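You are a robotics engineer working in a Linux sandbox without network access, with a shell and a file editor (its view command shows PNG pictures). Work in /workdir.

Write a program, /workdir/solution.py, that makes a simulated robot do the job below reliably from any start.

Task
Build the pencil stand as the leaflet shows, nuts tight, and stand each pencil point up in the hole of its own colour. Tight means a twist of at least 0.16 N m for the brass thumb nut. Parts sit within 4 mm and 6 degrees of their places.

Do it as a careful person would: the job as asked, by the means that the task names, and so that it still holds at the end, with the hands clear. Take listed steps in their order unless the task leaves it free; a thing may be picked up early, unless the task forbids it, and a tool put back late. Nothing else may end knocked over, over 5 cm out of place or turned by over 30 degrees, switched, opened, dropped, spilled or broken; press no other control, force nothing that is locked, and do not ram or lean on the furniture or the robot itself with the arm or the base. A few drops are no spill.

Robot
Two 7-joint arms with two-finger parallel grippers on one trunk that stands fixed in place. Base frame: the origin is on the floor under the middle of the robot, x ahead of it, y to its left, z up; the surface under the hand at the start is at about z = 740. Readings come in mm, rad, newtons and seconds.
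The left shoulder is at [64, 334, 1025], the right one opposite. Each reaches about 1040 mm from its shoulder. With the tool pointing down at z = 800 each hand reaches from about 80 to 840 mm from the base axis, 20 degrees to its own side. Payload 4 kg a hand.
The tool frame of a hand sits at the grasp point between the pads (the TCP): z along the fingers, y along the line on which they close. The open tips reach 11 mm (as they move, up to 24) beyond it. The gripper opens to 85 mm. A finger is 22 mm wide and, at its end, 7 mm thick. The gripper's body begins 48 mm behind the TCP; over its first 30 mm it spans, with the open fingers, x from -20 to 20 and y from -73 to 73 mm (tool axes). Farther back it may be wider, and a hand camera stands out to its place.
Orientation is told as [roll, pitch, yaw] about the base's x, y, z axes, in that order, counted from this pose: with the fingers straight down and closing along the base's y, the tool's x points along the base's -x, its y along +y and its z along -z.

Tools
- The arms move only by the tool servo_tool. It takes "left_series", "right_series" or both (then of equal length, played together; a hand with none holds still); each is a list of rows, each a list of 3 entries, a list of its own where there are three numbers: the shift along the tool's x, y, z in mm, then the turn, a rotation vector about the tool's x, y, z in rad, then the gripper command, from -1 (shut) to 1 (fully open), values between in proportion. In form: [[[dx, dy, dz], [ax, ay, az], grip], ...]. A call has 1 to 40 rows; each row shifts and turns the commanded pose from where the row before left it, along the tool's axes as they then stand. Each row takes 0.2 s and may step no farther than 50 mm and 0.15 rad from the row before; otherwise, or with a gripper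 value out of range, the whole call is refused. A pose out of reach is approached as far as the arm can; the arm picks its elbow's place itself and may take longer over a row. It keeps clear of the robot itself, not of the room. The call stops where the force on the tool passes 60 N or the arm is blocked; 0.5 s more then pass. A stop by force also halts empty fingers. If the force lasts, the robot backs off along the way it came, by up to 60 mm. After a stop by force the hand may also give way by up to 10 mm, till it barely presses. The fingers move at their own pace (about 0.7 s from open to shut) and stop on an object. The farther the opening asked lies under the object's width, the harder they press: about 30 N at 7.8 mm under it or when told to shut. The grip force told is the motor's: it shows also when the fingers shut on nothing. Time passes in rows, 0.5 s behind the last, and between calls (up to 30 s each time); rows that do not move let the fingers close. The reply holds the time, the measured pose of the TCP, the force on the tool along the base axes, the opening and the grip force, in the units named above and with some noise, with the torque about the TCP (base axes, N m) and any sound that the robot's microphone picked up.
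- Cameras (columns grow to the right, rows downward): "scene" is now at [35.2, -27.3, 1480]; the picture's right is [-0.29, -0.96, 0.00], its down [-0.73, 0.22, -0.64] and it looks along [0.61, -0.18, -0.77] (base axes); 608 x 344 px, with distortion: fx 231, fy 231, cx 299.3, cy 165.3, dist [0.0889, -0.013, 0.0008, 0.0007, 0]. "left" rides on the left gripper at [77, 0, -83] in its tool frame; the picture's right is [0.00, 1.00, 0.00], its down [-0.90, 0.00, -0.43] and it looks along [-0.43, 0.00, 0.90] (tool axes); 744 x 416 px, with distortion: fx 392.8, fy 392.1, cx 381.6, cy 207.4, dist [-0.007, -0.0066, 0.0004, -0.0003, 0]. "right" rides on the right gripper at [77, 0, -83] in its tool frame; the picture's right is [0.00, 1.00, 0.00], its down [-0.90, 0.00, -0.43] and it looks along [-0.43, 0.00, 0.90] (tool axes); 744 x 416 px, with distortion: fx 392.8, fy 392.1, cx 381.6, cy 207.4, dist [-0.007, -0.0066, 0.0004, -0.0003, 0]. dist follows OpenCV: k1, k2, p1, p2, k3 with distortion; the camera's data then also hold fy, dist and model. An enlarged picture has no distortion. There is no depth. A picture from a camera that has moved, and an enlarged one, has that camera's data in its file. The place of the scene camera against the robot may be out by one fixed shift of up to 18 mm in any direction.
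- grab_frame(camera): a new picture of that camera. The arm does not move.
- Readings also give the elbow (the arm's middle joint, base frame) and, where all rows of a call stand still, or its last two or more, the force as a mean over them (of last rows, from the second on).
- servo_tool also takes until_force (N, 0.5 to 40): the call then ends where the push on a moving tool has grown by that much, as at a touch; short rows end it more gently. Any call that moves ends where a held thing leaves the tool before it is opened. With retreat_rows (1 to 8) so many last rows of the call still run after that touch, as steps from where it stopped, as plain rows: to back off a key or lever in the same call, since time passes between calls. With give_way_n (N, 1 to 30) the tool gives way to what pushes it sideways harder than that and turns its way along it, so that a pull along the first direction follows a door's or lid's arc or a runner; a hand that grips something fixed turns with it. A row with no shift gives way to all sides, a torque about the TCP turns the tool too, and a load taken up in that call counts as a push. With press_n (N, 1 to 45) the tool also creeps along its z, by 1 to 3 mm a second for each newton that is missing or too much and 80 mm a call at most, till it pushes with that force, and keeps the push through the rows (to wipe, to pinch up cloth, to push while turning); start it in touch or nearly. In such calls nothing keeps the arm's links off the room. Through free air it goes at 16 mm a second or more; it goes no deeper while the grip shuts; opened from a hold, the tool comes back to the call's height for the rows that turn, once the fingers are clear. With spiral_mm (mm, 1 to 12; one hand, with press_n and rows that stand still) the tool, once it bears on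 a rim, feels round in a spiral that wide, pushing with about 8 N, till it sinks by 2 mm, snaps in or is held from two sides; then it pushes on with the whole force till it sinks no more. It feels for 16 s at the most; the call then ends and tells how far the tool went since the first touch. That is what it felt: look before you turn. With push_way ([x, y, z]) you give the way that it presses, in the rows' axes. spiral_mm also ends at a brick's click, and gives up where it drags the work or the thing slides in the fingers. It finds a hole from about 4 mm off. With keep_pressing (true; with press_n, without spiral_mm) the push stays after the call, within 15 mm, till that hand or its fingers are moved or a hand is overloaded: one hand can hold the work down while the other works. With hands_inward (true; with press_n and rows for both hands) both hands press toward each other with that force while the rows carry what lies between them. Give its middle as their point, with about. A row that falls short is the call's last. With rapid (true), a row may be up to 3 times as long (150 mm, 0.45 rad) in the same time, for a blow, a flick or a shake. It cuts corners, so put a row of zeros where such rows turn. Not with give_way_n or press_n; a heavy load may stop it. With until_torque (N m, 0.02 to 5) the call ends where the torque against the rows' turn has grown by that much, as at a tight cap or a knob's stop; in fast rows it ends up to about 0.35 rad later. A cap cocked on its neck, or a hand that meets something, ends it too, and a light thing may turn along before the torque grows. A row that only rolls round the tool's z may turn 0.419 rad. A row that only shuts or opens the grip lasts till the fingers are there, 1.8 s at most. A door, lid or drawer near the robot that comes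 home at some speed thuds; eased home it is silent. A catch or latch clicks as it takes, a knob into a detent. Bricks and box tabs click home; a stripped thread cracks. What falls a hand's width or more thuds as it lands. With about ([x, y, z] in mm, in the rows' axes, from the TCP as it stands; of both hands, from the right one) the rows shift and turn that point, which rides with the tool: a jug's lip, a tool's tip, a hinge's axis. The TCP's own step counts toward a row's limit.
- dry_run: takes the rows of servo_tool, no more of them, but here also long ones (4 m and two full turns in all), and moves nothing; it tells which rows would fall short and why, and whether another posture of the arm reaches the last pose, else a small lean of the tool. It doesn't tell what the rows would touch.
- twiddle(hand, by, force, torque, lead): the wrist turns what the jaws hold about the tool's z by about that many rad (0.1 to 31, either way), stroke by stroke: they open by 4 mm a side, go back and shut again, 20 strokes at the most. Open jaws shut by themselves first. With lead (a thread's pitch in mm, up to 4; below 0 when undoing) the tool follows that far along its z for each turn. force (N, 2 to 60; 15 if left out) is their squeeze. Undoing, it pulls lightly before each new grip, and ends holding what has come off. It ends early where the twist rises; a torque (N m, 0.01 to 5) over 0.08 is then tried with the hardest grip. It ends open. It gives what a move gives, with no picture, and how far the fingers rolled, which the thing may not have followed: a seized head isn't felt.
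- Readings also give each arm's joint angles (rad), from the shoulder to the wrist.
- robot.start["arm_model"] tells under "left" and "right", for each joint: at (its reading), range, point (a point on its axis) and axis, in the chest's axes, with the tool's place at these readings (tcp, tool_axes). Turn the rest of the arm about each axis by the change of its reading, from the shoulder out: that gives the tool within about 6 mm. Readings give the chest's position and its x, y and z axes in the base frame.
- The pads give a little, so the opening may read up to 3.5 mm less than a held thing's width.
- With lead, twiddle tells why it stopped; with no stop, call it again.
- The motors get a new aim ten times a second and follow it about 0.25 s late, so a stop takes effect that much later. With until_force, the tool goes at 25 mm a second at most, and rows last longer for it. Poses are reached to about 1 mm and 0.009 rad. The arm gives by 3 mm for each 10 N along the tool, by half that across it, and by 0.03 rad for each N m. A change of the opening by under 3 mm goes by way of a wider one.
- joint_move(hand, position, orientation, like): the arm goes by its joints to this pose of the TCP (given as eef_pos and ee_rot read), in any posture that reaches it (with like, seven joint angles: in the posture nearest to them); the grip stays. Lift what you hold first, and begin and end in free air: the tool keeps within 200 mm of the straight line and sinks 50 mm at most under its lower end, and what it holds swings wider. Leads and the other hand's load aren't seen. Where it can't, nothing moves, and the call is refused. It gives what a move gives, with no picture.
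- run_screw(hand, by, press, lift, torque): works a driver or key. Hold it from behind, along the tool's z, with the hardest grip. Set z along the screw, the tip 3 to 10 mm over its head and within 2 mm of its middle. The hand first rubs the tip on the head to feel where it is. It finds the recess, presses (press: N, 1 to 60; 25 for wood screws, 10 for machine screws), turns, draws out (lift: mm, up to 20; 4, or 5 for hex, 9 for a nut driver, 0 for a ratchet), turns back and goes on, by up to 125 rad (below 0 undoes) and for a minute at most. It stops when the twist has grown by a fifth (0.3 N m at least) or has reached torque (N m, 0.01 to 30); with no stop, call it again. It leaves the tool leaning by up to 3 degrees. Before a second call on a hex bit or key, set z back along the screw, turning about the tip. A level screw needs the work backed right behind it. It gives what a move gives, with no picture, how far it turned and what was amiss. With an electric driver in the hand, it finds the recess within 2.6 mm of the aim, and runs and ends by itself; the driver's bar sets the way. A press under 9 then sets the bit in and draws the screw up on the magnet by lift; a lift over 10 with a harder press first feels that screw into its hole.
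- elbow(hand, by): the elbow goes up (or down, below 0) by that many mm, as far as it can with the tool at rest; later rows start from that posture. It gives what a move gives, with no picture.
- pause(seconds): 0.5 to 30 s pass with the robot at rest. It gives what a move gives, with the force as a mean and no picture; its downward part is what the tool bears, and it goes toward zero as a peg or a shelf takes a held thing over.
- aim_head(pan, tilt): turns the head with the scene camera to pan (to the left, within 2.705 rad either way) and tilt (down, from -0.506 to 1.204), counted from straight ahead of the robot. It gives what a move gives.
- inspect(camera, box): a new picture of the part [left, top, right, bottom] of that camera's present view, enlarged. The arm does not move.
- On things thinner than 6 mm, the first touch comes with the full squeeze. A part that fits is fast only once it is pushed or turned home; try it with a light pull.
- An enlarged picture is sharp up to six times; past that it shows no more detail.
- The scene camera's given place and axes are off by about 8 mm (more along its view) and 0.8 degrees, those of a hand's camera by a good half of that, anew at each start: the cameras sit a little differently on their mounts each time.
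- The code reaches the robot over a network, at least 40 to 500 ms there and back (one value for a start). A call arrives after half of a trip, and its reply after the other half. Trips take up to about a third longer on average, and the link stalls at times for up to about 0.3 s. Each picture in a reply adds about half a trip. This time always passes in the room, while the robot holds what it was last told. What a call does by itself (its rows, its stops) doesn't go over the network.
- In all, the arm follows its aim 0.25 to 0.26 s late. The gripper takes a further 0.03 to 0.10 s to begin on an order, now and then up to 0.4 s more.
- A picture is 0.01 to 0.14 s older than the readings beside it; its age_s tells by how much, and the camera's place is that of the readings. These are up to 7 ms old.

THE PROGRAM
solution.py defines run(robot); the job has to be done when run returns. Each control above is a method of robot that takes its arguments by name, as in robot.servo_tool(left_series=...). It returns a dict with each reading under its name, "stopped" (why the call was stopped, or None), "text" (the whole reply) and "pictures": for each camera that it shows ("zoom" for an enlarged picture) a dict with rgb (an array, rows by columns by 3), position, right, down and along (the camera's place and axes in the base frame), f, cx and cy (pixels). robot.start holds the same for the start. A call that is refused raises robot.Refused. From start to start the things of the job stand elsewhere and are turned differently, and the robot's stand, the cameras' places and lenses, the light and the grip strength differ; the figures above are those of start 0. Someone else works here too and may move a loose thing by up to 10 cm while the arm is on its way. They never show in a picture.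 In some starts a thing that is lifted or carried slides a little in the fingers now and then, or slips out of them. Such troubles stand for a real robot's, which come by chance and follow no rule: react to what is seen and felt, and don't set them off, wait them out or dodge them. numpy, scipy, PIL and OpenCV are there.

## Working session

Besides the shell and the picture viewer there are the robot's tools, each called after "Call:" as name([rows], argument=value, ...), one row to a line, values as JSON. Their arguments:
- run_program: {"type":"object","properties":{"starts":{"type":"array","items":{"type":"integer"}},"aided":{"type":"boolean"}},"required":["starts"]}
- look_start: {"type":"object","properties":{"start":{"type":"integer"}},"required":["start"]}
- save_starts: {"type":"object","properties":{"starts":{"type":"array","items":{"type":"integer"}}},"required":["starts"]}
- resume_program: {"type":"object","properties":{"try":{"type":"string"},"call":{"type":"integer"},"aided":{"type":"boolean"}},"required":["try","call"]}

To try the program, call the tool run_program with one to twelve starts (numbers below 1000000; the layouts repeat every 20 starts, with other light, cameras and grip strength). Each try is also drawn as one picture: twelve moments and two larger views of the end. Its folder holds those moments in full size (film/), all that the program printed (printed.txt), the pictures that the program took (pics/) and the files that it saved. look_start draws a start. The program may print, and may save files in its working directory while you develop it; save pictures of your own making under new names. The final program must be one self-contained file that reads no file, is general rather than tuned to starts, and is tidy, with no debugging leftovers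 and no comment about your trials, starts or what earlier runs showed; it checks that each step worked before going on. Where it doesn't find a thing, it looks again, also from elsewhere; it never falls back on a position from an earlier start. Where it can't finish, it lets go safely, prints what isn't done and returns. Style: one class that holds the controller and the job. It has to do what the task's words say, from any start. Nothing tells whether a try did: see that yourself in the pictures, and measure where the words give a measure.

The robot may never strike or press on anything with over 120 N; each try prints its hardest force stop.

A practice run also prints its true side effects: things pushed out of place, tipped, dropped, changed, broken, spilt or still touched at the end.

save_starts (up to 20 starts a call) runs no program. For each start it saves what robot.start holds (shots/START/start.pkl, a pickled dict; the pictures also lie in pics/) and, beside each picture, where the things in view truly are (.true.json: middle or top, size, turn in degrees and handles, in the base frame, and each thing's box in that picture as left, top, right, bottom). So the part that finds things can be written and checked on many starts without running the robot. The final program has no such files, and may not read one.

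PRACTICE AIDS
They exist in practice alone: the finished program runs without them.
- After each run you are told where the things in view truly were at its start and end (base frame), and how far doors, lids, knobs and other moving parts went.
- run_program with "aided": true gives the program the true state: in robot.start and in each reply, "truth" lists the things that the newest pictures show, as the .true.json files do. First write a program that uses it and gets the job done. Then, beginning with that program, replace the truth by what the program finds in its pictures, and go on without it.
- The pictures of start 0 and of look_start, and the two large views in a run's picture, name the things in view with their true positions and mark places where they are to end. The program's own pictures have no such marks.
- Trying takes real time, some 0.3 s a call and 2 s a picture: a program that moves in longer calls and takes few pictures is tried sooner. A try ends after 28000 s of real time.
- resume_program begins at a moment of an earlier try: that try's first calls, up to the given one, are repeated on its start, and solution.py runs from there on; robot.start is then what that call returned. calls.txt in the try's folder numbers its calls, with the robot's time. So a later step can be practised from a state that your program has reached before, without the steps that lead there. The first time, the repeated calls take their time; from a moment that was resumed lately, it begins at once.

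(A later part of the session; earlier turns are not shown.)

```bash
cd /workdir/dev; cat p4_plan.py p5_job.py
```

```text
# The shape of a hand, and room for it.

def fingertip(gap):
    return 24.2 - 57.15 + math.sqrt(57.15 ** 2 - (gap / 2 - 5.5) ** 2)


def hand_boxes(gap):
    """Middles and half sizes of boxes, in the tool's frame, that hold the hand at this opening."""
    t, h = fingertip(gap), gap / 2
    finger = [(-11, 11, h, h + 7, t - 8, t), (-11, 11, h, h + 14, t - 40, t - 7),
              (-19, 19, h + 4, h + 26, t - 50, t - 37), (-19, 19, h + 4, h + 40, t - 64, t - 43),
              (-20, 20, 12, min(h + 56, 74), t - 90, t - 52)]
    boxes = [(a, b, *sorted((side * c, side * d)), e, f) for a, b, c, d, e, f in finger for side in (-1, 1)]
    boxes += [(-20, 20, -45, 45, -80, -48), (-20, 20, -74, 74, -90, -60), (-38, 38, -45, 45, -140, -78),
              (-54, 99, -19, 19, -165, -79), (-50, 50, -50, 50, -370, -130)]
    boxes = np.reshape(boxes, (-1, 3, 2))
    return boxes.mean(2), np.diff(boxes)[..., 0] / 2


def hand_points(p, R, gap):
    """Points all over a hand."""
    lattice = np.array(list(product((-1, 0, 1), (-1, 0, 1), np.linspace(-1, 1, 5))))
    return p + np.vstack([middle + half * lattice for middle, half in zip(*hand_boxes(gap))]) @ R.T


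def clearance(points, p, R, gap, held=None):
    """The least distance of the points from the hand and from what it holds."""
    q = (points - p) @ R
    q = q[(np.abs(q[:, :2]).max(1) < 190) & (q[:, 2] < 200)]
    if not len(q):
        return 50.0
    middles, halves = hand_boxes(gap)
    out = np.abs(q[:, None] - middles) - halves
    least = (np.linalg.norm(np.maximum(out, 0), axis=-1) + np.minimum(out.max(-1), 0)).min()
    return min(least, distance_to(held, q).min() if held else 50.0, 50.0)


def lowest(p, R, gap):
    middles, halves = hand_boxes(gap)
    return p[2] + (middles @ R[2] - halves @ np.abs(R[2])).min()


def grips_on(part):
    """Ways to grip a part near its top: a cost, the tool's pose, and the part with its axis toward that top."""
    tip = fingertip(WIDTH[part.kind])
    if part.kind == "ring":
        for heading, lean, side in product(range(0, 360, 10), (0, 10), (-1, 1)):
            R = tool_axes(rad(heading), rad(lean))
            yield 3 * lean, part.at + 44 * side * R[:, 1] - 2.8 * UP + 11 * R[2, 0] * UP - tip * R[:, 2], R, part
        return
    down, bites = {"spacer": (12, (12, 6)), "nut": (5, (4, 2, 0)), "cup": (5, (6, 3))}[part.kind]
    if part.axis[2] < 0.995 and part.kind != "nut":
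        down, bites = 16, (10, 7, 4, 2)
    for side in (1,) if part.kind == "cup" or part.axis[2] > 0.5 else (1, -1):
        top = altered(part, axis=side * part.axis)
        for heading, lean in product(range(0, 360, 15), range(-50, 51, 5)):
            R = tool_axes(bearing(top.axis) + rad(heading), rad(lean))
            skew = math.acos(np.clip(-R[:, 2] @ top.axis, -1, 1))
            if abs(R[:, 1] @ top.axis) < 0.1 and skew < rad(141):
                R = turn(swing(R[:, 1], unit(R[:, 1] - top.axis * (R[:, 1] @ top.axis)))) @ R
                for bite in bites:
                    pinch = end_of(top, 1) - down * top.axis
                    yield 50 * skew + 3 * (bites[0] - bite), pinch - (tip - bite) * R[:, 2], R, top


def poses_for(held, goal):
    """The tool's poses that put what it holds at the goal."""
    R = turn(swing(held.axis, goal.axis)) if held.axis @ goal.axis > -0.9 else \
        turn(swing(-held.axis, goal.axis)) @ turn(math.pi * across(held.axis)[0])
    spins = [bearing(goal.red) - bearing(R @ held.red)] if goal.kind == "ring" else np.radians(range(0, 360, 10))
    return [(goal.at - Q @ held.at, Q) for Q in (turn(goal.axis * spin) @ R for spin in spins)]

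class PencilStand:
    """Drives the two arms and builds the stand. A step that goes wrong raises RuntimeError."""

    def __init__(self, robot):
        self.robot, self.now = robot, robot.start
        model = robot.start["arm_model"]
        self.shoulder = {h: np.r_[model[h]["point"][0][:2], model[h]["point"][1][2]] + robot.start["chest position"]
                         for h in HANDS}
        self.lens = {h: robot.start["pictures"][h] for h in HANDS}
        self.gap = dict.fromkeys(HANDS, 85.0)
        self.held = dict.fromkeys(HANDS)
        self.cameras = {h: plain_camera() for h in HANDS}
        self.aim = {h: self.pose(h) for h in HANDS}
        self.base = np.array([600, -100, BASE_TOP, 0])
        self.built = [part_at("base", self.base[:3] - 13 * UP)]
        self.built += [part_at("stud", foot + 33 * UP) for foot in studs_of(self.base)]
        self.loose = []
        self.board = self.tray = self.leaflet = self.felt = np.zeros((0, 3))

    # Moving

    def pose(self, hand):
        R = Rotation.from_euler("xyz", self.now[hand + "_ee_rot"]).as_matrix() @ np.diag([-1.0, 1.0, -1.0])
        return self.now[hand + "_eef_pos"] + self.cameras[hand].bias, R

    def load(self, hand):
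        """What the hand holds, in the base frame."""
        return carried(self.held[hand], *self.pose(hand))

    def steps(self, hand, waypoints, stride=48.0):
        """Poses one row apart through the waypoints, rolling the way that the last joint allows."""
        p0, R0 = self.aim[hand]
        roll = roll_of(self.shoulder[hand], p0, R0)
        if abs(roll) > rad(150):
            roll = math.copysign(roll, self.now[hand + "_joint angles"][6] * (1 if hand == "left" else -1))
        path = []
        for p1, R1 in waypoints:
            tilt = swing(R0[:, 2], R1[:, 2])
            change = roll_of(self.shoulder[hand], p1, R1) - roll
            twist = change + wrap(turn_of((turn(tilt) @ R0).T @ R1)[2] - change)
            n = math.ceil(max(norm(tilt) / 0.14, norm(p1 - p0) / stride, 1))
            spare = max(abs(twist) - math.sqrt((0.145 * n) ** 2 - norm(tilt) ** 2), 0) * np.sign(twist)
            count = math.ceil(abs(spare) / 0.41)
            path += [(p0, R0 @ turn([0, 0, spare * (k + 1) / count])) for k in range(count)]
            path += [(p0 + (p1 - p0) * s, turn(tilt * s) @ R0 @ turn([0, 0, spare + (twist - spare) * s]))
                     for s in np.r_[1:n + 1, n] / n]
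            p0, R0, roll = p1, R1, roll + change
        return path[:-1]

    def play(self, paths, **options):
        """Runs the hands along their paths; returns why they stopped early, or None."""
        count, stop = max(map(len, paths.values())), None
        for first in range(0, count, 40):
            poses = {hand: [self.aim[hand]] + [path[min(k, len(path) - 1)] for k in range(first, min(first + 40, count))]
                     for hand, path in paths.items()}
            self.now = self.robot.servo_tool(**options, **{hand + "_series": [
                [(R.T @ (q - p)).round(3).tolist(), turn_of(R.T @ Q).round(6).tolist(), self.gap[hand] / 42.5 - 1]
                for (p, R), (q, Q) in zip(rows, rows[1:])] for hand, rows in poses.items()})
            self.aim.update({hand: rows[-1] for hand, rows in poses.items()})
            stop = self.now["stopped"] or next((key for key in self.now if "out of reach" in key), None)
            if stop:
                break
        for hand in paths:
            (p, R), (q, Q) = self.aim[hand], self.pose(hand)
            off = turn_of(Q @ R.T)
            log("      miss", q - p, off * 1000)
            if stop or "press_n" in options or norm(q - p) > 4 or norm(off) > 0.02:
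                self.aim[hand] = q, Q
            else:
                self.aim[hand] = p + (q - p) * (0.8 if count > 6 else 0.4), turn(0.3 * off) @ R
        for hand, held in self.held.items():
            if held and (self.now[hand + "_grip_width"] < 0.8 * WIDTH[held.kind] - 3.5
                         or f"({hand} hand): the held thing left" in (stop or "")):
                self.held[hand] = None
                raise RuntimeError(f"the {held.kind} slipped out of the {hand} hand")
        return stop

    def move(self, hand, *waypoints, stride=48.0):
        stop = self.play({hand: self.steps(hand, waypoints, stride)})
        if stop:
            raise RuntimeError(f"the {hand} hand was stopped: {stop}")

    def shift(self, hand, by, stride=25.0):
        p, R = self.aim[hand]
        self.move(hand, (p + by, R), stride=stride)

    def feel(self, hand, by, force, stride=5.0):
        """Shifts the hand until it touches something; tells whether it did."""
        p, R = self.aim[hand]
        return bool(self.play({hand: self.steps(hand, [(p + by, R)], stride)}, until_force=force))

    def settle(self, hand, p, R, tip=(0, 0, 0)):
        """Moves to the pose, again if the point tip of the tool's frame has missed its place."""
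        for _ in range(3):
            self.move(hand, (p, R), stride=25.0)
            q, Q = self.pose(hand)
            if norm(p + R @ tip - q - Q @ tip) < 1.3:
                break

    def grip(self, hand, gap):
        self.gap[hand] = gap
        self.play({hand: [self.aim[hand]]})
        return self.now[hand + "_grip_width"]

    def withdraw(self, hand, gap, back=30.0):
        """Opens the fingers to gap and draws them back."""
        self.held[hand] = None
        self.grip(hand, gap)
        self.shift(hand, -back * self.aim[hand][1][:, 2], min(back / 2, 40))

    def obstacles(self, but=None):
        return np.vstack([self.leaflet, self.felt] + [surface(part) for part in self.loose + self.built if part is not but])

    def ground(self):
        return np.vstack([self.board, self.tray])

    def room(self, hand, p, R, points):
        """The least distance of the hand at this pose, and of its load, from the points and the table."""
        held = self.held[hand]
        gap = WIDTH[held.kind] if held else self.gap[hand]
        low = min(lowest(p, R, gap), underside(carried(held, p, R)) if held else 1e3)
        return min(clearance(points, p, R, gap, held), low - TABLE, 20 + 5 * (729 - wrist_distance(self.shoulder[hand], p, R)))

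    def route(self, hand, p, R, vias=()):
        """A path to the pose, no higher than it needs to be to keep clear of everything."""
        other = HANDS[hand == "left"]
        points = np.vstack([self.obstacles(), self.ground()[::3], hand_points(*self.pose(other), self.gap[other])])
        p0, R0 = self.aim[hand]
        enough = min(18, self.room(hand, p0, R0, points), self.room(hand, p, R, points)) - 1

        def raised(q, Q, z):
            q = np.r_[q[:2], z]
            while wrist_distance(self.shoulder[hand], q, Q) > 727:
                q[:2] += 4 * unit((self.shoulder[hand] - q + WRIST * Q[:, 2])[:2])
            return q, Q

        inward = (p0 + p) / 2 + 130 * unit(self.shoulder[hand] - (p0 + p) / 2)
        best = -math.inf, None
        for rise in (0, 25, 50, 80, 120, 170, 230):
            z = min(max(p0[2], p[2]) + rise, 1150)
            for via in ([], *vias, [inward]):
                way = [raised(p0, R0, z)] * bool(z > p0[2] + 1) + [raised(q, R, z) for q in via]
                way += [raised(p, R, z)] * bool(z > p[2] + 1) + [(p, R)]
                least = 18
                for pose in self.steps(hand, way, 20.0):
                    least = min(least, self.room(hand, *pose, points))
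                    if least <= best[0]:
                        break
                if least >= enough:
                    return self.steps(hand, way)
                best = max(best, (least, way), key=itemgetter(0))
        if best[0] < min(2, enough):
            raise RuntimeError(f"no free way for the {hand} hand")
        return self.steps(hand, best[1])

    def travel(self, vias=(), **poses):
        stop = self.play({hand: self.route(hand, *pose, vias) for hand, pose in poses.items()})
        if stop:
            raise RuntimeError(f"a hand was stopped on its way: {stop}")

    def swing_to(self, hand, p, R, joints):
        """Lifts the hand high, and takes it by its joints to the pose, in a posture near these angles."""
        p0, R0 = self.aim[hand]
        back = p0 - 50 * R0[:, 2]
        self.play({hand: self.steps(hand, [(back, R0), (np.r_[back[:2], max(back[2], 1100)], R0)])})
        angles = Rotation.from_matrix(R @ np.diag([-1.0, 1.0, -1.0])).as_euler("xyz")
        self.now = self.robot.joint_move(hand=hand, position=p.tolist(), orientation=angles.tolist(), like=joints)
        self.aim[hand] = self.pose(hand)

    def park(self, hand):
        """Takes the hand aside, with its elbow up and its wrist bent down."""
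        side, joints = 1 if hand == "left" else -1, self.now[hand + "_joint angles"]
        p, R = np.array([420, side * 520, 1080.0]), tool_axes(rad(-side * 20), rad(15))
        if joints[1] < 0 or joints[5] < 0:
            self.swing_to(hand, p, R, [-0.5, 0.3, 0, 1.6, 0, 1.1, 0])
        else:
            self.travel(**{hand: (p, R)})

    # Looking

    def viewpoint(self, hand, target, heading, slant, distance, spins):
        """A free pose whose camera sees the target along about this heading and slant from the vertical."""
        options, shoulder = [], self.shoulder[hand]
        for h, s, d, spin in product(range(-90, 91, 15), (0, -10, 10), (0, 60, 130), spins):
            R = tool_axes(heading + rad(h), rad(slant + s + 19.5)) @ turn(SIGHTLINE * rad(spin))
            p = target - R @ (CAMERA_AT + (distance + d) * SIGHTLINE)
            if reach(shoulder, p, R) > 10:
                cost = abs(h) + 2 * abs(s) + 0.3 * d + 15 * abs(math.sin(rad(spin))) + strain(shoulder, p, R)
                options.append((cost, p, R))
        points = self.obstacles()
        for _, p, R in sorted(options, key=itemgetter(0)):
            if self.room(hand, p, R, points) > 19:
                return p, R
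        raise RuntimeError("no place to look from")

    def look(self, hand, target, radius=1e3):
        """A picture from the hand's camera, enlarged to show radius (mm) around the target."""
        lens = self.lens[hand]
        p, R = self.pose(hand)
        q = (R.T @ (target - p) - CAMERA_AT) @ CAMERA_AXES
        size = np.array(lens["rgb"].shape[1::-1])
        half = size / size[1] * np.clip(lens["f"] * (radius + 10) / max(q[2], 50), 40, size[1] / 2)
        middle = np.clip([lens["cx"], lens["cy"]] + lens["f"] * q[:2] / max(q[2], 50), half, size - half)
        reply = self.robot.inspect(camera=hand, box=[int(x) for x in np.r_[middle - half, middle + half]])
        return make_view(reply["pictures"]["zoom"], self.cameras[hand], norm(q), self.now[hand + "_grip_width"])

    def look_from(self, hand, target, radius, *angles, spins=range(0, 360, 45)):
        """One picture for each (heading from the arm's own, slant, distance)."""
        views = []
        for heading, slant, distance in angles:
            heading = bearing(target - self.shoulder[hand]) + rad(heading)
            self.travel(**{hand: self.viewpoint(hand, target, heading, slant, distance, spins)})
            views.append(self.look(hand, target, radius))
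        return views

    def overview(self, variant=0):
        """Slanting pictures of the whole work from both hands."""
        views, swerve = [], (0, 20, -20)[variant % 3]
        for x, y, heading, slant in ((560, 130, 75, 32), (660, 130, 15, 20)):
            targets = {"left": np.array([x, y - 70, TABLE]), "right": np.array([x, -y - 70, TABLE])}
            self.travel(**{h: self.viewpoint(h, targets[h], rad(side * heading + swerve), slant, 450, (0, 45, -45))
                           for h, side in zip(HANDS, (-1, 1))})
            views += [self.look(h, targets[h]) for h in HANDS]
        return views

    def calibrate(self):
        """Finds the base, and sets the colours and true places of both hand cameras by it."""
        self.cameras = {h: plain_camera() for h in HANDS}
        self.travel(left=(np.array([430, 200, 1080.0]), tool_axes(rad(-15))),
                    right=(np.array([440, -330, 1080.0]), tool_axes(0)))
        for variant in range(3):
            views = self.overview(variant)
            for camera in self.cameras.values():
                camera.gain = TABLE_COLOUR / np.mean([table_colour(v) for v in views if v.camera is camera], 0)
            score, base = max((find_wheel(v, "base", [600, -100, BASE_TOP], (250, 400)) for v in views[1::2]),
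                              key=itemgetter(0))
            if score > 0.45:
                break
        else:
            raise RuntimeError("the base is not to be seen")
        self.set_base(base)
        self.leaflet = find_leaflet(views, self.built[0])
        self.park("left")
        close = self.look_from("right", base[:3], 72, (90, 22, 250), (-90, 22, 250), spins=[0])
        outward = bearing(base[:3] - self.shoulder["right"])
        for side in (1, -1):
            beside = base[:3] + 100 * level(outward + side * rad(100))
            self.travel(right=self.viewpoint("right", beside, outward + math.pi, 20, 300, [180]))
            close.append(self.look("right", base[:3], 72))
        base, share = fit_camera(close, base)
        if share < 0.6:
            raise RuntimeError("the base does not show clearly")
        self.set_base(turned_to_fit(close, base, self.on_base()[1:]))
        self.park("right")
        close = self.look_from("left", base[:3], 72, (45, 30, 320), (-45, 30, 280), spins=[0])
        close += [v for v in views[::2] if in_sight(v, self.built[0])]
        self.cameras["left"].bias += (base - fit_camera(close, base, known=base)[0])[:3]
        self.park("left")
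        return views

    def on_base(self):
        """What is built so far, in the base's own frame."""
        return [in_tool(part, self.base[:3], turn(self.base[3] * UP)) for part in self.built]

    def set_base(self, base):
        self.built = [carried(part, base[:3], turn(base[3] * UP)) for part in self.on_base()]
        self.base = base

    def wheel(self):
        """The kind and pose of the stand's topmost wheel."""
        for part in self.built:
            if part.kind == "ring":
                return "ring", np.r_[end_of(part, 1), bearing(part.red)]
        return "base", self.base

    def unhidden(self, view, shift=0.0):
        """The view without the things that stand in front of the stand's wheel."""
        things = [altered(part, at=part.at + shift) for part in self.built if part.kind in ("nut", "cup", "pencil")]
        things += [self.load("right")] if self.held["right"] else []
        top = self.wheel()[1][2]
        return covered(view, [points[points[:, 2] > top - 4] for points in map(surface, things) if points[:, 2].max() > top])

    def check_stand(self):
        """Corrects the stand's place by a picture from where the right hand is, and returns the picture."""
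        kind, wheel = self.wheel()
        view = self.look("right", wheel[:3], 85)
        seen, share = fit_wheel_edges([self.unhidden(view)], kind, wheel, (3, 3, 0.01, 0.05), reaches=(3, 2, 1, 0.6))
        log("STAND", share, (seen - wheel) * [1, 1, 1, 57])
        if share < 0.3:
            self.find_stand()
            return None
        self.set_base(self.base + seen - wheel)
        return view

    def find_stand(self):
        """Finds the stand anew, near where it was."""
        kind, wheel = self.wheel()
        seen = wheel
        for radius, half, distance in ((190, 130, 340), (80, 12, 260)):
            views = self.look_from("right", seen[:3], radius, (70, 25, distance), (-70, 25, distance))
            score, seen = max((find_wheel(v, kind, seen[:3], half) for v in views), key=itemgetter(0))
        views = [self.unhidden(view, seen[:3] - wheel[:3]) for view in views]
        seen, share = fit_wheel_edges(views, kind, seen, (3, 3, 0.01, 0.05), reaches=(2, 1, 0.6))
        log("FOUND STAND", score, share, seen)
        if share < 0.3:
            raise RuntimeError("the stand is not to be seen")
        self.set_base(turned_to_fit(views, seen, self.on_base()[1:]) if kind == "base" else self.base + seen - wheel)

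    def take_stock(self, views):
        """Lists the loose parts and the low things that the fingers must not land on."""
        centre, half = np.array([600, -130, 0]), (270, 420)
        known = list(self.built)
        self.loose = []
        if not self.count("ring"):
            score, ring = max((find_wheel(v, "ring", centre + 768 * UP, half) for v in views), key=itemgetter(0))
            if score > 0.66:
                self.loose.append(part_at("ring", ring[:3] - 4 * UP, red=level(ring[3])))
        for kind, total in (("cup", 1), ("spacer", 3), ("nut", 3)):
            self.loose += find_parts(views, kind, centre, half, known + self.loose)[:total - self.count(kind)]
        self.tray = find_flat(views, "tray", TABLE + 16, centre - [0, 300, 0], (300, 400))
        self.board = find_flat(views, "board", TABLE + 8, centre, (300, 500))

    def count(self, kind):
        return sum(part.kind == kind for part in self.built)

    def examine(self, part):
        """The part's exact pose, from two close pictures."""
        size = math.hypot(RADIUS[part.kind], LENGTH[part.kind] / 2)
        views = self.look_from("right", part.at, size + 15, (55, 40, 240), (-55, 40, 240))
        if part.kind == "ring":
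            scores, sightings = zip(*[find_wheel(v, "ring", end_of(part, 1), 25) for v in views])
            wheel, share = fit_wheel(views, "ring", sightings)
            log("RING", scores, wheel, share)
            if min(scores) < 0.6 or share < 0.3:
                raise RuntimeError("the ring is not where it was")
            part.at, part.red = wheel[:3] - 4 * UP, level(wheel[3])
            return
        others = [other for other in self.loose + self.built if other is not part]
        guesses = find_parts(views, part.kind, part.at, size + 15, others)
        guesses = sorted(guesses, key=lambda other: norm(other.at - part.at))[:1] + [part]
        found, share = max((fit_part(views, guess, 3, 0.1, (2, 1, 0.6)) for guess in guesses),
                           key=lambda fit: fit[1] + 0.1 * (fit[0].axis @ guesses[0].axis > 0))
        if found.axis[2] > math.cos(rad(4)):
            found, share = fit_part(views, part_at(part.kind, found.at), 2, 1e-4, (1, 0.6))
        if share < 0.4 or max(filled(view, found) for view in views) < 0.3:
            raise RuntimeError(f"the {part.kind} is not where it was")
        log("EXAMINED", found, share, underside(found), [filled(view, found) for view in views])
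        floors = self.base[2] - LENGTH["base"] + np.array([0, 8])
        sink = min(underside(found) - floors, key=abs)
        part.at, part.axis = found.at - sink * UP * (abs(sink) < 3), found.axis
```

```bash
cd /workdir/dev; cat p6_parts.py
```

```text
    # Handling parts

    def placing(self, held, goals, points, margin=5.0):
        """The easiest free pose of the right hand that sets what it holds on one of the goals."""
        shoulder, gap = self.shoulder["right"], WIDTH[held.kind] + 8
        options = [(strain(shoulder, p, R) + goal.cost, p, R, goal) for goal in goals for p, R in poses_for(held, goal)
                   if R[2, 2] < -0.4 and (goal.drop == 0 or held.kind != "nut" or R[2, 2] < -0.999)]
        for _, p, R, goal in sorted(options, key=itemgetter(0)):
            if (min(reach(shoulder, q, R) for q in (p, p + (goal.drop + 15) * UP)) > margin
                    and lowest(p, R, gap) > TABLE + 1 and clearance(points, p, R, gap) > 0.5):
                return p, R, goal
        return None

    def gripping(self, part, goals):
        """The easiest grip on the part that also lets the hand set it on one of the goals."""
        shoulder, things = self.shoulder["right"], self.obstacles(but=part)
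        options = sorted(((cost + strain(shoulder, p, R) / 2, p, R, top) for cost, p, R, top in grips_on(part)
                          if lowest(p, R, WIDTH[part.kind]) > TABLE + 1 and reach(shoulder, p, R) > 7),
                         key=itemgetter(0))
        hopeless = set()
        for spare, room in ((12, 6), (7, 1.5)):
            gap = WIDTH[part.kind] + spare
            for _, p, R, top in options:
                held = in_tool(top, p, R)
                key = tuple(np.round(np.r_[held.at, 50 * held.axis, 50 * getattr(held, "red", UP)]))
                if key in hopeless or clearance(self.ground(), p, R, gap) < 1.2 or any(
                        clearance(things, p - back * R[:, 2], R, gap) < room for back in (0, 15, 35)):
                    continue
                if self.placing(held, goals, things, 8):
                    return p, R, gap, top
                hopeless.add(key)
        return None

    def rests_for(self, part):
        """Free places within easy reach where the part can be set down, upright if possible."""
        points = np.vstack([self.obstacles(but=part), self.ground()])
        grid = floor_plan(np.array([490, -240, TABLE]), (140, 320), 20.0).reshape(-1, 3)
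        free = cKDTree(points[:, :2]).query(grid[:, :2])[0] - (75 if part.kind == "pencil" else RADIUS[part.kind])
        far = np.linalg.norm((grid - self.shoulder["right"])[:, :2], axis=1)
        cost = 8 * np.maximum(70 - free, 0) + np.abs(far - 520) + 0.2 * np.linalg.norm(grid - part.at, axis=1)
        spot = grid[cost.argmin()]
        if part.kind == "ring":
            return [[part_at("ring", spot + 4 * UP, red=level(rad(a)), drop=0, cost=0) for a in range(0, 360, 30)]]
        if part.kind == "pencil":
            return [[part_at("pencil", spot + (10 + 88 * rise) * UP, level(rad(a)) + rise * UP, drop=0, cost=100 * rise)
                     for a in range(0, 360, 30) for rise in (0, 0.55)]]
        home = bearing(self.shoulder["right"] - spot)
        return [[standing_on(part.kind, spot, drop=0, cost=0)],
                [part_at(part.kind, spot + RADIUS[part.kind] * UP, level(home + rad(a)), drop=0, cost=abs(a))
                 for a in range(-90, 91, 30)]]

    def pick(self, part, p, R, gap, top):
        """Takes the part with the right hand and lifts it."""
        self.gap["right"] = gap
        self.travel(right=(p - 35 * R[:, 2], R))
        view = self.look("right", part.at, math.hypot(RADIUS[part.kind], LENGTH[part.kind] / 2) + 10)
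        seen, share = fit_part([view], top, (2, 2, 0.01), 1e-4, (2, 1, 0.6))
        log("SEEN", seen, share, seen.at - part.at, *([colour_gap(lacquer_of([view], seen), part.lacquer, 0.15), fit_ends([view], altered(seen, lacquer=lacquer_of([view], seen)), 20)] if part.kind == "pencil" else []))
        if share < 0.25 or norm(seen.at - part.at) > 3:
            raise RuntimeError(f"the {part.kind} has moved")
        p = p + (seen.at - part.at) / 2
        self.settle("right", p - 25 * R[:, 2], R)
        if self.feel("right", p - self.aim["right"][0], 6) and norm(p - self.pose("right")[0]) > (4.8 if part.kind == "pencil" else 2.5):
            q, R = self.pose("right")
            self.felt = np.vstack([self.felt] + [q + R @ [x, side * (gap / 2 + 4), fingertip(gap)] for x in (-6, 6) for side in (-1, 1)])
            self.withdraw("right", gap)
            raise RuntimeError(f"a finger touched something beside the {part.kind}")
        if not -4 < self.grip("right", 0) - WIDTH[part.kind] < 2:
            self.withdraw("right", gap)
            raise RuntimeError(f"the fingers did not close on the {part.kind}")
        held = in_tool(altered(seen, at=(seen.at + part.at) / 2), *self.pose("right"))
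        held.at[1] = math.copysign(44, held.at[1]) if part.kind == "ring" else 0
        self.held["right"] = held
        self.loose = [other for other in self.loose if other is not part]
        self.shift("right", 25 * UP)
        log("HELD", held)

    def set_down(self, goals):
        way = self.placing(self.held["right"], goals, self.obstacles())
        if not way:
            raise RuntimeError(f"the {self.held['right'].kind} cannot be set down in this grip")
        p, R, goal = way
        self.travel(right=(p + 15 * UP, R))
        self.settle("right", p + 10 * UP, R)
        self.feel("right", -22 * UP, 3, 2.5)
        self.withdraw("right", WIDTH[goal.kind] + 8)
        self.loose.append(goal)
        return goal

    def fetch(self, kind, goals):
        """Gets a part of this kind into the right hand, in a grip that suits one of the goals."""
        parts = [part for part in self.loose if part.kind == kind]
        if not parts:
            raise RuntimeError(f"no {kind} is to be seen")
        part = min(parts, key=lambda part: norm(part.at - self.base[:3]))
        for _ in range(4):
            self.examine(part)
            grip = self.gripping(part, goals)
            if grip:
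                return self.pick(part, *grip)
            for rests in self.rests_for(part):
                grip = self.gripping(part, rests)
                if grip:
                    break
            else:
                raise RuntimeError(f"the {kind} cannot be gripped where it is")
            self.pick(part, *grip)
            part = self.set_down(rests)
        raise RuntimeError(f"the {kind} cannot be brought upright")

    def seats(self, kind, k):
        """Where the k-th part of this kind belongs, and through what drop it gets there."""
        centre, foot = self.base[:3], studs_of(self.base)[k % 3]
        if kind == "ring":
            near = unit(self.shoulder["right"] - centre)
            reds = [level(self.base[3] + rad(a)) for a in (0, 120, 240)]
            return [part_at(kind, centre + 54 * UP, red=red, drop=16, cost=-30 * red @ near) for red in reds]
        at, drop = {"spacer": (foot, 66), "nut": (foot + 58 * UP, 8), "cup": (centre, 58)}[kind]
        return [standing_on(kind, at, drop=drop, cost=0)]

    def check_load(self, view):
        """Corrects how the right hand holds its load, by a picture from its own camera."""
        seen, share = fit_part([view], self.load("right"), 2, 0.03, (4, 2, 1, 0.6))
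        log("LOAD", share, in_tool(seen, *self.pose("right")), self.held["right"])

    def seating(self, kind, k):
        way = self.placing(self.held["right"], self.seats(kind, k), self.obstacles())
        if not way:
            raise RuntimeError(f"the {kind} cannot be seated in this grip")
        return way

    def insert(self, kind, k):
        """Lowers what the right hand holds onto its seat."""
        view = None
        while not view:
            p, R, goal = self.seating(kind, k)
            self.travel(right=(p + (goal.drop + 12) * UP, R))
            view = self.look("right", self.load("right").at, 80) if kind == "ring" else self.check_stand()
        self.check_load(view)
        p, R, goal = self.seating(kind, k)
        self.settle("right", p + (goal.drop + 5) * UP, R, end_of(self.held["right"], -1))

        def left():
            return self.load("right").at[2] - goal.at[2]

        log("ABOVE", self.load("right").at - goal.at)
        self.feel("right", -11 * UP, 7, 2.0)
        for width in (2, 4):
            log("TOUCH", self.load("right").at - goal.at)
            if left() > goal.drop - (1 if kind == "nut" else 3):
                self.play({"right": [self.aim["right"]]}, press_n=8, spiral_mm=width, push_way=(R.T @ -UP).round(4).tolist())
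        if kind != "nut" and 2 < left() < goal.drop - 3:
            if left() > 12:
                self.feel("right", (6 - left()) * UP, 8)
            self.feel("right", -(left() + 5) * UP, 4, 1.5)
        log("TOUCH", self.load("right").at - goal.at)
        if kind != "nut" and left() > 3:
            self.shift("right", (goal.drop + 12 - left()) * UP)
            raise RuntimeError(f"the {kind} did not go home")
        return goal

    def tighten(self, goal):
        """Runs the nut in the right hand down its stud until it is tight."""
        nut, self.held["right"] = self.held["right"], None
        self.gap["right"], rolled = WIDTH["nut"] + 10, 0.0
        try:
            for _ in range(5):
                self.now = self.robot.twiddle(hand="right", by=31, force=15, torque=NUT_TORQUE, lead=NUT_PITCH)
                self.aim["right"] = self.pose("right")
                rolled += self.now["fingers rolled"]
                sunk = goal.at[2] - carried(nut, *self.pose("right")).at[2]
                log("TWIDDLE", rolled, sunk)
                if self.now["stopped"] and rolled > 25:
                    return
                if sunk > 0:
                    self.shift("right", (sunk + 1) * UP)
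            raise RuntimeError("the nut did not get tight")
        finally:
            self.shift("right", 30 * UP, 15)

    def fit(self, kind, k):
        self.fetch(kind, self.seats(kind, k))
        goal = self.insert(kind, k)
        if kind == "nut":
            self.tighten(goal)
        else:
            self.withdraw("right", WIDTH[kind] + 8)
        self.built.append(goal)
        self.check_stand()
```

```bash
cd /workdir/dev; cat p7_pencils.py p8_top.py final_tail.py harness.py tail_full.py
```

```text
    # Handling pencils. The right hand picks one up, the left turns it upright, and the right takes it by its point.

    def scan(self, centre, distance, swerve=0):
        """Two pictures of a patch of the table, from its left and from its right, at the same brightness."""
        views, heading = [], np.clip(90 + (520 - centre[0]) / 4, 60, 130)
        for side in (1, -1):
            self.travel(right=self.viewpoint("right", centre - [15, 0, 0], rad(side * heading + swerve), 22, distance, [side * heading]))
            if self.gap["right"] < 85:
                self.grip("right", 85.0)
            views.append(self.look("right", centre))
            views[-1].image *= np.clip(TABLE_COLOUR.mean() / (table_colour(views[-1]) * views[-1].camera.gain).mean(), 0.75, 1.3)
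        return views

    def survey_tray(self, colours, swerve):
        """Finds the tray, and lists the pencils of these colours that lie in it."""
        centre = self.tray.mean(0) if len(self.tray) else self.base[:3] - [0, 300, 10]
        self.tray = find_flat(self.scan(centre, 460, swerve), "tray", TABLE + 16, centre, 330)
        if len(self.tray):
            centre = self.tray.mean(0)
            found = find_pencils(self.scan(centre, 340, swerve), centre, np.ptp(self.tray, axis=0)[:2] / 2 + 40)
            self.loose = name_pencils(found, colours, self.loose)
            log("TRAY", centre, np.ptp(self.tray, axis=0), found, self.loose)

    def search_table(self, colour, near, swerve):
        """Looks the table over, patch by patch, for the pencil of this colour."""
        patches = [np.array([x, y, TABLE]) for x in (370, 560, 720) for y in (-620, -400, -180, 40)]
        for centre in sorted(patches, key=lambda centre: norm(centre - near)):
            try:
                views = self.scan(centre, 440, swerve)
            except RuntimeError:
                self.park("right")
                continue
            found = [p for p in find_pencils(views, centre, 200) if all(distance_to(q, p.at) > 4 for q in self.loose + self.built)]
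            log("PATCH", centre, found)
            for pencil in name_pencils(found, [colour], []):
                heading = math.degrees(bearing(pencil.axis) - bearing(pencil.at - self.shoulder["right"]))
                views = self.look_from("right", pencil.at, 105, (heading + 90, 25, 290), (heading - 90, 25, 290))
                pencil = at_rest(fit_pencil(views, pencil, 4, 0.04, 20))
                log("CLOSE", pencil)
                if pencil.score > 0.3:
                    self.loose.append(pencil)
                    return pencil
        raise RuntimeError(f"the {colour} pencil is not to be seen")

    def locate(self, k, trial):
        """The k-th pencil; after a trouble it is looked for anew."""
        colours, swerve, near = list(PAINTS)[k:], (0, 0, 20, -20)[trial % 4], self.pose("right")[0]
        self.loose = [part for part in self.loose if hasattr(part, "colour")]
        if trial or all(pencil.colour != colours[0] for pencil in self.loose):
            self.park("left")
            self.survey_tray(colours, swerve)
        return next((p for p in self.loose if p.colour == colours[0]), None) or self.search_table(colours[0], near, swerve)

    def meeting(self):
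        """The place beside the stand where the hands meet, and the axes of the left and the right hand there."""
        place = np.array([min(self.base[0] - 132, 410), self.base[1] - 242, TABLE + 110])
        return place, tool_axes(rad(-75), rad(90)), tool_axes(rad(15))

    def pencil_grip(self, pencil):
        """A free pose of the right hand, with its opening, that grips the pencil across."""
        shoulder, things, ground = self.shoulder["right"], self.obstacles(but=pencil), self.ground()
        stand = np.vstack([surface(part) for part in self.built])
        options = []
        for along, side, lean in product(range(-70, 71, 10), (-1, 1), (0, -15, 15, -30, 30)):
            x, pinch = side * pencil.axis, pencil.at + along * pencil.axis
            z = turn(x * rad(lean)) @ unit(x * x[2] - UP)
            p, R = pinch - (fingertip(15) - 7) * z, np.c_[x, np.cross(z, x), z]
            if reach(shoulder, p, R) > 7 and lowest(p - 4 * z, R, 12) > TABLE - 1.5:
                cramped = clearance(np.vstack([stand, ground[ground[:, 2] > pinch[2] - 3]]), p, R, 15) < 4
                options.append((abs(along - 8) + 3 * abs(lean) + 150 * cramped + strain(shoulder, p, R), p, R))
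        for (gap, room), (_, p, R) in product(((14, 0), (12, 0), (11, -2)), sorted(options, key=itemgetter(0))):
            if all(clearance(things, p - back * R[:, 2], R, gap) > room for back in (3, 15, 35)):
                return p, R, gap
        raise RuntimeError(f"the {pencil.colour} pencil cannot be gripped where it is")

    def hand_over(self, giver, taker, p, back):
        """The taker goes on to p and grips the pencil; the giver lets go and draws back."""
        if self.feel(taker, p - self.aim[taker][0], 4) and norm(p - self.pose(taker)[0]) > 3:
            self.withdraw(taker, 44, 60)
            raise RuntimeError(f"the {taker} hand touched the pencil too soon")
        pencil, kept, self.held[giver] = self.load(giver), self.held[giver], None
        if self.grip(taker, 0) < 3:
            self.held[giver] = kept
            self.withdraw(taker, 44, 60)
            raise RuntimeError(f"the {taker} hand did not get the pencil")
        held = in_tool(pencil, *self.pose(taker))
        log("HANDED", held)
        self.held[taker] = altered(held, at=held.at * [1, 0, 1], axis=unit(held.axis * [1, 0, 1]))
        self.withdraw(giver, 44, back)

    def turn_upright(self):
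        """Changes the right hand's grip from across the pencil to along it, with the point inside the hand."""
        (place, upright, R), held = self.meeting(), self.held["right"]
        ahead, self.gap["left"] = upright[:, 2], 44.0
        if self.pose("left")[1][2, 2] < -0.5:
            self.travel(right=(place + 100 * ahead, R))
            self.swing_to("left", place - 110 * ahead + 250 * UP, upright @ turn([0, -0.2, 0]), [1.1, 0.5, 0, 1.6, 0, -0.8, 0])
            self.travel(left=(place - 110 * ahead, upright))
        axis, taken = R[:, 0] * np.sign(held.axis[0]), -held.at[0] * held.axis[0]
        taken += -46 if taken > -25 else 46
        place = place + max(taken + 20, 0) * UP + 22 * R[:, 0] * (taken * held.axis[0] > 0)
        p, Q = place - (fingertip(8) - 9) * ahead, np.c_[axis, np.cross(ahead, axis), ahead]
        self.travel(right=(place - taken * axis - R @ held.at, R), left=(p - 95 * ahead, Q))
        self.move("left", (p - 30 * ahead, Q))
        self.hand_over("right", "left", p + self.load("right").at + taken * axis - place, 110 - taken)
        self.move("left", (self.aim["left"][0], upright))
        pencil = self.load("left")
        p = pencil.at + 48 * pencil.axis + fingertip(8) * UP
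        self.move("right", (p + 50 * UP, R))
        self.hand_over("left", "right", p, 95)

    def gauge(self):
        """Shows the pencil to the left hand's camera, and corrects its place in the right hand if it has slid."""
        (place, _, R), held = self.meeting(), self.held["right"]
        self.travel(right=(place - 30 * UP - R @ end_of(held, -1), R))
        seen, share = fit_in_jaws(self.look("left", place + 25 * UP, 80), held, *self.pose("right"))
        log("GAUGE", share, end_of(seen, -1) - end_of(held, -1), end_of(seen, 1) - end_of(held, 1))
        if share > 0.8 and norm(end_of(seen, -1) - end_of(held, -1)) > 1.8:
            self.held["right"] = seen

    def threading(self, hole, R, z):
        """The pose that holds the pencil through the hole with its butt at height z, as upright as the reach allows."""
        shoulder, butt = self.shoulder["right"], end_of(self.held["right"], -1)
        for lean in np.radians(np.arange(0, 10, 0.25)):
            tilt = turn(lean * unit(np.cross(hole - shoulder, UP)))
            p = hole + (z - hole[2]) * tilt[:, 2] - tilt @ R @ butt
            if wrist_distance(shoulder, p, tilt @ R) < 725:
                break
        return p, tilt @ R

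    def carry_round(self, k):
        """Carries the pencil round the stand to just above the k-th hole; returns the hand's axes there."""
        wheel, held = self.wheel()[1], self.held["right"]
        hole, (p0, R0) = holes_of(wheel)[k], self.aim["right"]
        first, last = bearing(p0 - wheel[:3]), bearing(hole - wheel[:3])
        outward = bearing(hole - self.shoulder["right"])
        start = wrap(bearing(R0[:, 0]) - outward)
        end = wrap(last + math.pi / 2 - outward, math.pi)
        sweep, way = wrap(last - first), []
        for s in np.linspace(0, 1, 2 + int(abs(sweep) / 0.5)):
            R = tool_axes(outward + start + s * (end - start))
            R = turn(swing(R @ held.axis, UP)) @ R
            way.append(self.threading(around(wheel[:3], 95, first + s * sweep), R, wheel[2] + 17))
        self.move("right", (np.r_[p0[:2], way[0][0][2]], R0), *way, self.threading(hole, R, wheel[2] + 13))
        return R

    def sink(self, k, R):
        """Lowers the pencil through the k-th hole; tells whether it came to stand in its pocket."""
        top, floor, butt = self.wheel()[1][2], self.base[2], end_of(self.held["right"], -1)
        heights = np.r_[np.arange(top + 4, top - 5, -2), np.linspace(top - 14, floor + 12, 5), np.arange(floor + 4, floor - 22, -2)]
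        reached = top
        for nudge in ((0, 0, 0), (0, 0, 0), (1.8, 0, 0), (-1.8, 0, 0), (0, 1.8, 0), (0, -1.8, 0)):
            hole, start = holes_of(self.wheel()[1])[k] + R @ nudge, min(reached, top) + 6
            p, Q = self.threading(hole, R, start)
            self.settle("right", p, Q, butt)
            log("ABOVE", end_of(self.load("right"), -1) - hole)
            miss = self.aim["right"][0] - p
            path = [self.threading(hole, R, z) for z in heights[heights < start]]
            touched = self.play({"right": [(p + miss, Q) for p, Q in path]}, until_force=4)
            reached = end_of(self.load("right"), -1)[2]
            log("SUNK", end_of(self.load("right"), -1) - hole)
            if touched and reached < floor - POCKET_DEPTH / 2 - 1:
                return True
        self.move("right", self.threading(hole, R, top + 30), stride=15.0)
        return False

    def stand(self, k, trial):
        """Stands the k-th pencil in its hole."""
        pencil = self.locate(k, trial)
        self.pick(pencil, *self.pencil_grip(pencil), pencil)
        self.turn_upright()
        for _ in range(3):
            self.gauge()
            R = self.carry_round(k)
            if self.check_stand() and self.sink(k, R):
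                pocket = np.r_[holes_of(self.wheel()[1])[k][:2], self.base[2] - POCKET_DEPTH]
                self.built.append(standing_on("pencil", pocket, colour=pencil.colour, lacquer=pencil.lacquer))
                self.withdraw("right", 16, 65)
                return
        raise RuntimeError(f"the {pencil.colour} pencil did not go into its pocket")

    # The whole job

    def put_down(self):
        """Sets what the hands hold on the table, and takes the left hand aside."""
        if self.held["left"]:
            self.park("right")
            p, R = self.aim["left"][0], self.meeting()[1] @ turn([0, 0, 0.5])
            self.move("left", (p, R), (p + (TABLE + 15 - lowest(p, R, 44)) * UP, R), stride=25.0)
            self.withdraw("left", 44)
        self.park("left")
        if self.held["right"]:
            self.set_down(sum(self.rests_for(self.load("right")), []))

    def attempt(self, kind, k, trial):
        if trial:
            self.put_down()
        if kind == "base":
            self.take_stock(self.calibrate())
        elif kind == "pencil" and self.count(kind) == k:
            self.stand(k, trial)
        elif self.count(kind) == k:
            if trial:
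                self.park("right")
                self.gap["right"] = 85.0
                self.take_stock(self.overview(trial))
                log(self.loose)
                self.park("left")
            self.fit(kind, k)

    def persist(self, kind, k):
        """Takes one step of the leaflet, looking anew after each trouble; tells whether it is done."""
        self.felt = np.zeros((0, 3))
        for trial in range(6):
            try:
                self.attempt(kind, k, trial)
                return True
            except (RuntimeError, self.robot.Refused) as trouble:
                print(f"Trouble with {name_of(kind, k)}: {trouble}.")
        return False

    def look_over(self):
        """The pencils that do not show where they were stood."""
        views = self.look_from("right", self.base[:3] + 90 * UP, 110, (60, 55, 330), (-60, 55, 330), spins=[0])
        pencils = [part for part in self.built if part.kind == "pencil"]
        shares = [max(fit_part([view], pencil, 1, 0.01, (2, 1))[1] for view in views) for pencil in pencils]
        log("LOOK OVER", np.round(shares, 2).tolist())
        return [pencil for pencil, share in zip(pencils, shares) if share < 0.2]

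    def build(self):
        undone = list(STEPS)
        while undone and self.persist(*undone[0]):
            undone.pop(0)
        if undone:
            print("Not done: " + ", ".join(name_of(*step) for step in undone) + ".")
        for closing in (self.put_down, self.look_over, lambda: self.park("right")):
            try:
                closing()
            except (RuntimeError, self.robot.Refused) as trouble:
                print(f"Trouble at the end: {trouble}.")


def run(robot):
    PencilStand(robot).build()

import pickle, time, traceback
LOG = open("log.txt", "w")
def log(*a):
    LOG.write(" ".join(str(np.round(x, 2)) if isinstance(x, (np.ndarray, float)) else show(x) for x in a) + "\n"); LOG.flush()
def show(x):
    if isinstance(x, Item) and hasattr(x, "kind"):
        return "<%s %s %s %s>" % (getattr(x, "colour", "") + x.kind, x.at.round(1), x.axis.round(3), round(getattr(x, "score", 0), 2))
    if isinstance(x, (list, tuple)): return "[" + ", ".join(show(y) for y in x) + "]"
    if isinstance(x, np.ndarray): return str(x.round(2)) if x.size < 7 else "R(z=%s,x=%s)" % (x[:, 2].round(2), x[:, 0].round(2)) if x.shape == (3, 3) else "arr%s" % (x.shape,)
    if isinstance(x, Item): return "view"
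    if isinstance(x, float): return "%.2f" % x
    return str(x)[:300]
np.set_printoptions(suppress=True, linewidth=200)
class Spy:
    def __init__(s, robot): s.robot = robot; s.start = robot.start; s.n = 0; s.Refused = robot.Refused; s.truth = {}
    def __getattr__(s, name):
        def call(**k):
            r = getattr(s.robot, name)(**k); s.n += 1
            hands = [h for h in HANDS if h + "_series" in k or k.get("hand") == h]
            opts = {a: (len(b) if "series" in a else b) for a, b in k.items()}
            std = ("eef_pos", "ee_rot", "contact_force", "torque", "grip_width", "finger_force", "joint angles", "elbow", "chest", "head pan", "joints allow", "mean force")
            extra = {a: b for a, b in r.items() if a not in ("text", "pictures", "truth", "time") and not any(t in a for t in std) and b is not None}
            log("  #%d t=%.1f" % (s.n, r.get("time", 0)), name, opts, *["%s p=%s F=%s T=%s w=%s ff=%s j=%s" % (h, r[h + "_eef_pos"], r[h + "_contact_force"], r[h + "_torque"], r[h + "_grip_width"], r[h + "_finger_force"], np.round(r[h + "_joint angles"], 1).tolist()) for h in hands if h + "_eef_pos" in r], str(extra) if extra else "")
            if name in ("twiddle",) or "spiral_mm" in k: LOG.write("     TEXT " + " | ".join(l for l in r["text"].split("\n") if not l.startswith(("left_", "right_", "chest", "head", "time", "left joints", "right joints")))[:700] + "\n")
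            return r
        return call
def trace(names, funcs=()):
    def wrapm(name, f, skip):
        def g(*a, **k):
            if skip: log(">", name, show(a[skip:]), show(list(k.items())) if k else "")
            try: r = f(*a, **k)
            except RuntimeError as e:
                log("!", name, e); raise
            if r is not None: log("<", name, show(r))
            return r
        return g
    for name in names: setattr(PencilStand, name, wrapm(name, getattr(PencilStand, name), 1))
    for name in funcs: globals()[name] = wrapm(name, globals()[name], 0)
def dump(job, name="state.pkl"):
    pickle.dump({k: v for k, v in vars(job).items() if k not in ("robot",)}, open(name, "wb"))

trace(["examine", "take_stock", "calibrate", "fit", "pick", "gripping", "set_down", "insert", "tighten", "pencil_grip", "hand_over", "turn_upright", "carry_round", "sink", "stand", "locate", "attempt", "put_down", "gauge"], ["find_parts"])
_persist = PencilStand.persist
def persist(self, kind, k):
    r = _persist(self, kind, k)
    dump(self, "state_%d.pkl" % self.robot.n)
    if (kind, k) == ("base", 0): log(self.loose)
    return r
PencilStand.persist = persist
def run(robot):
    job = PencilStand(Spy(robot))
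    try:
        job.build()
    except Exception:
        print(traceback.format_exc()); log(traceback.format_exc())
    dump(job); print(len(job.built), job.now["time"], job.robot.n)
```

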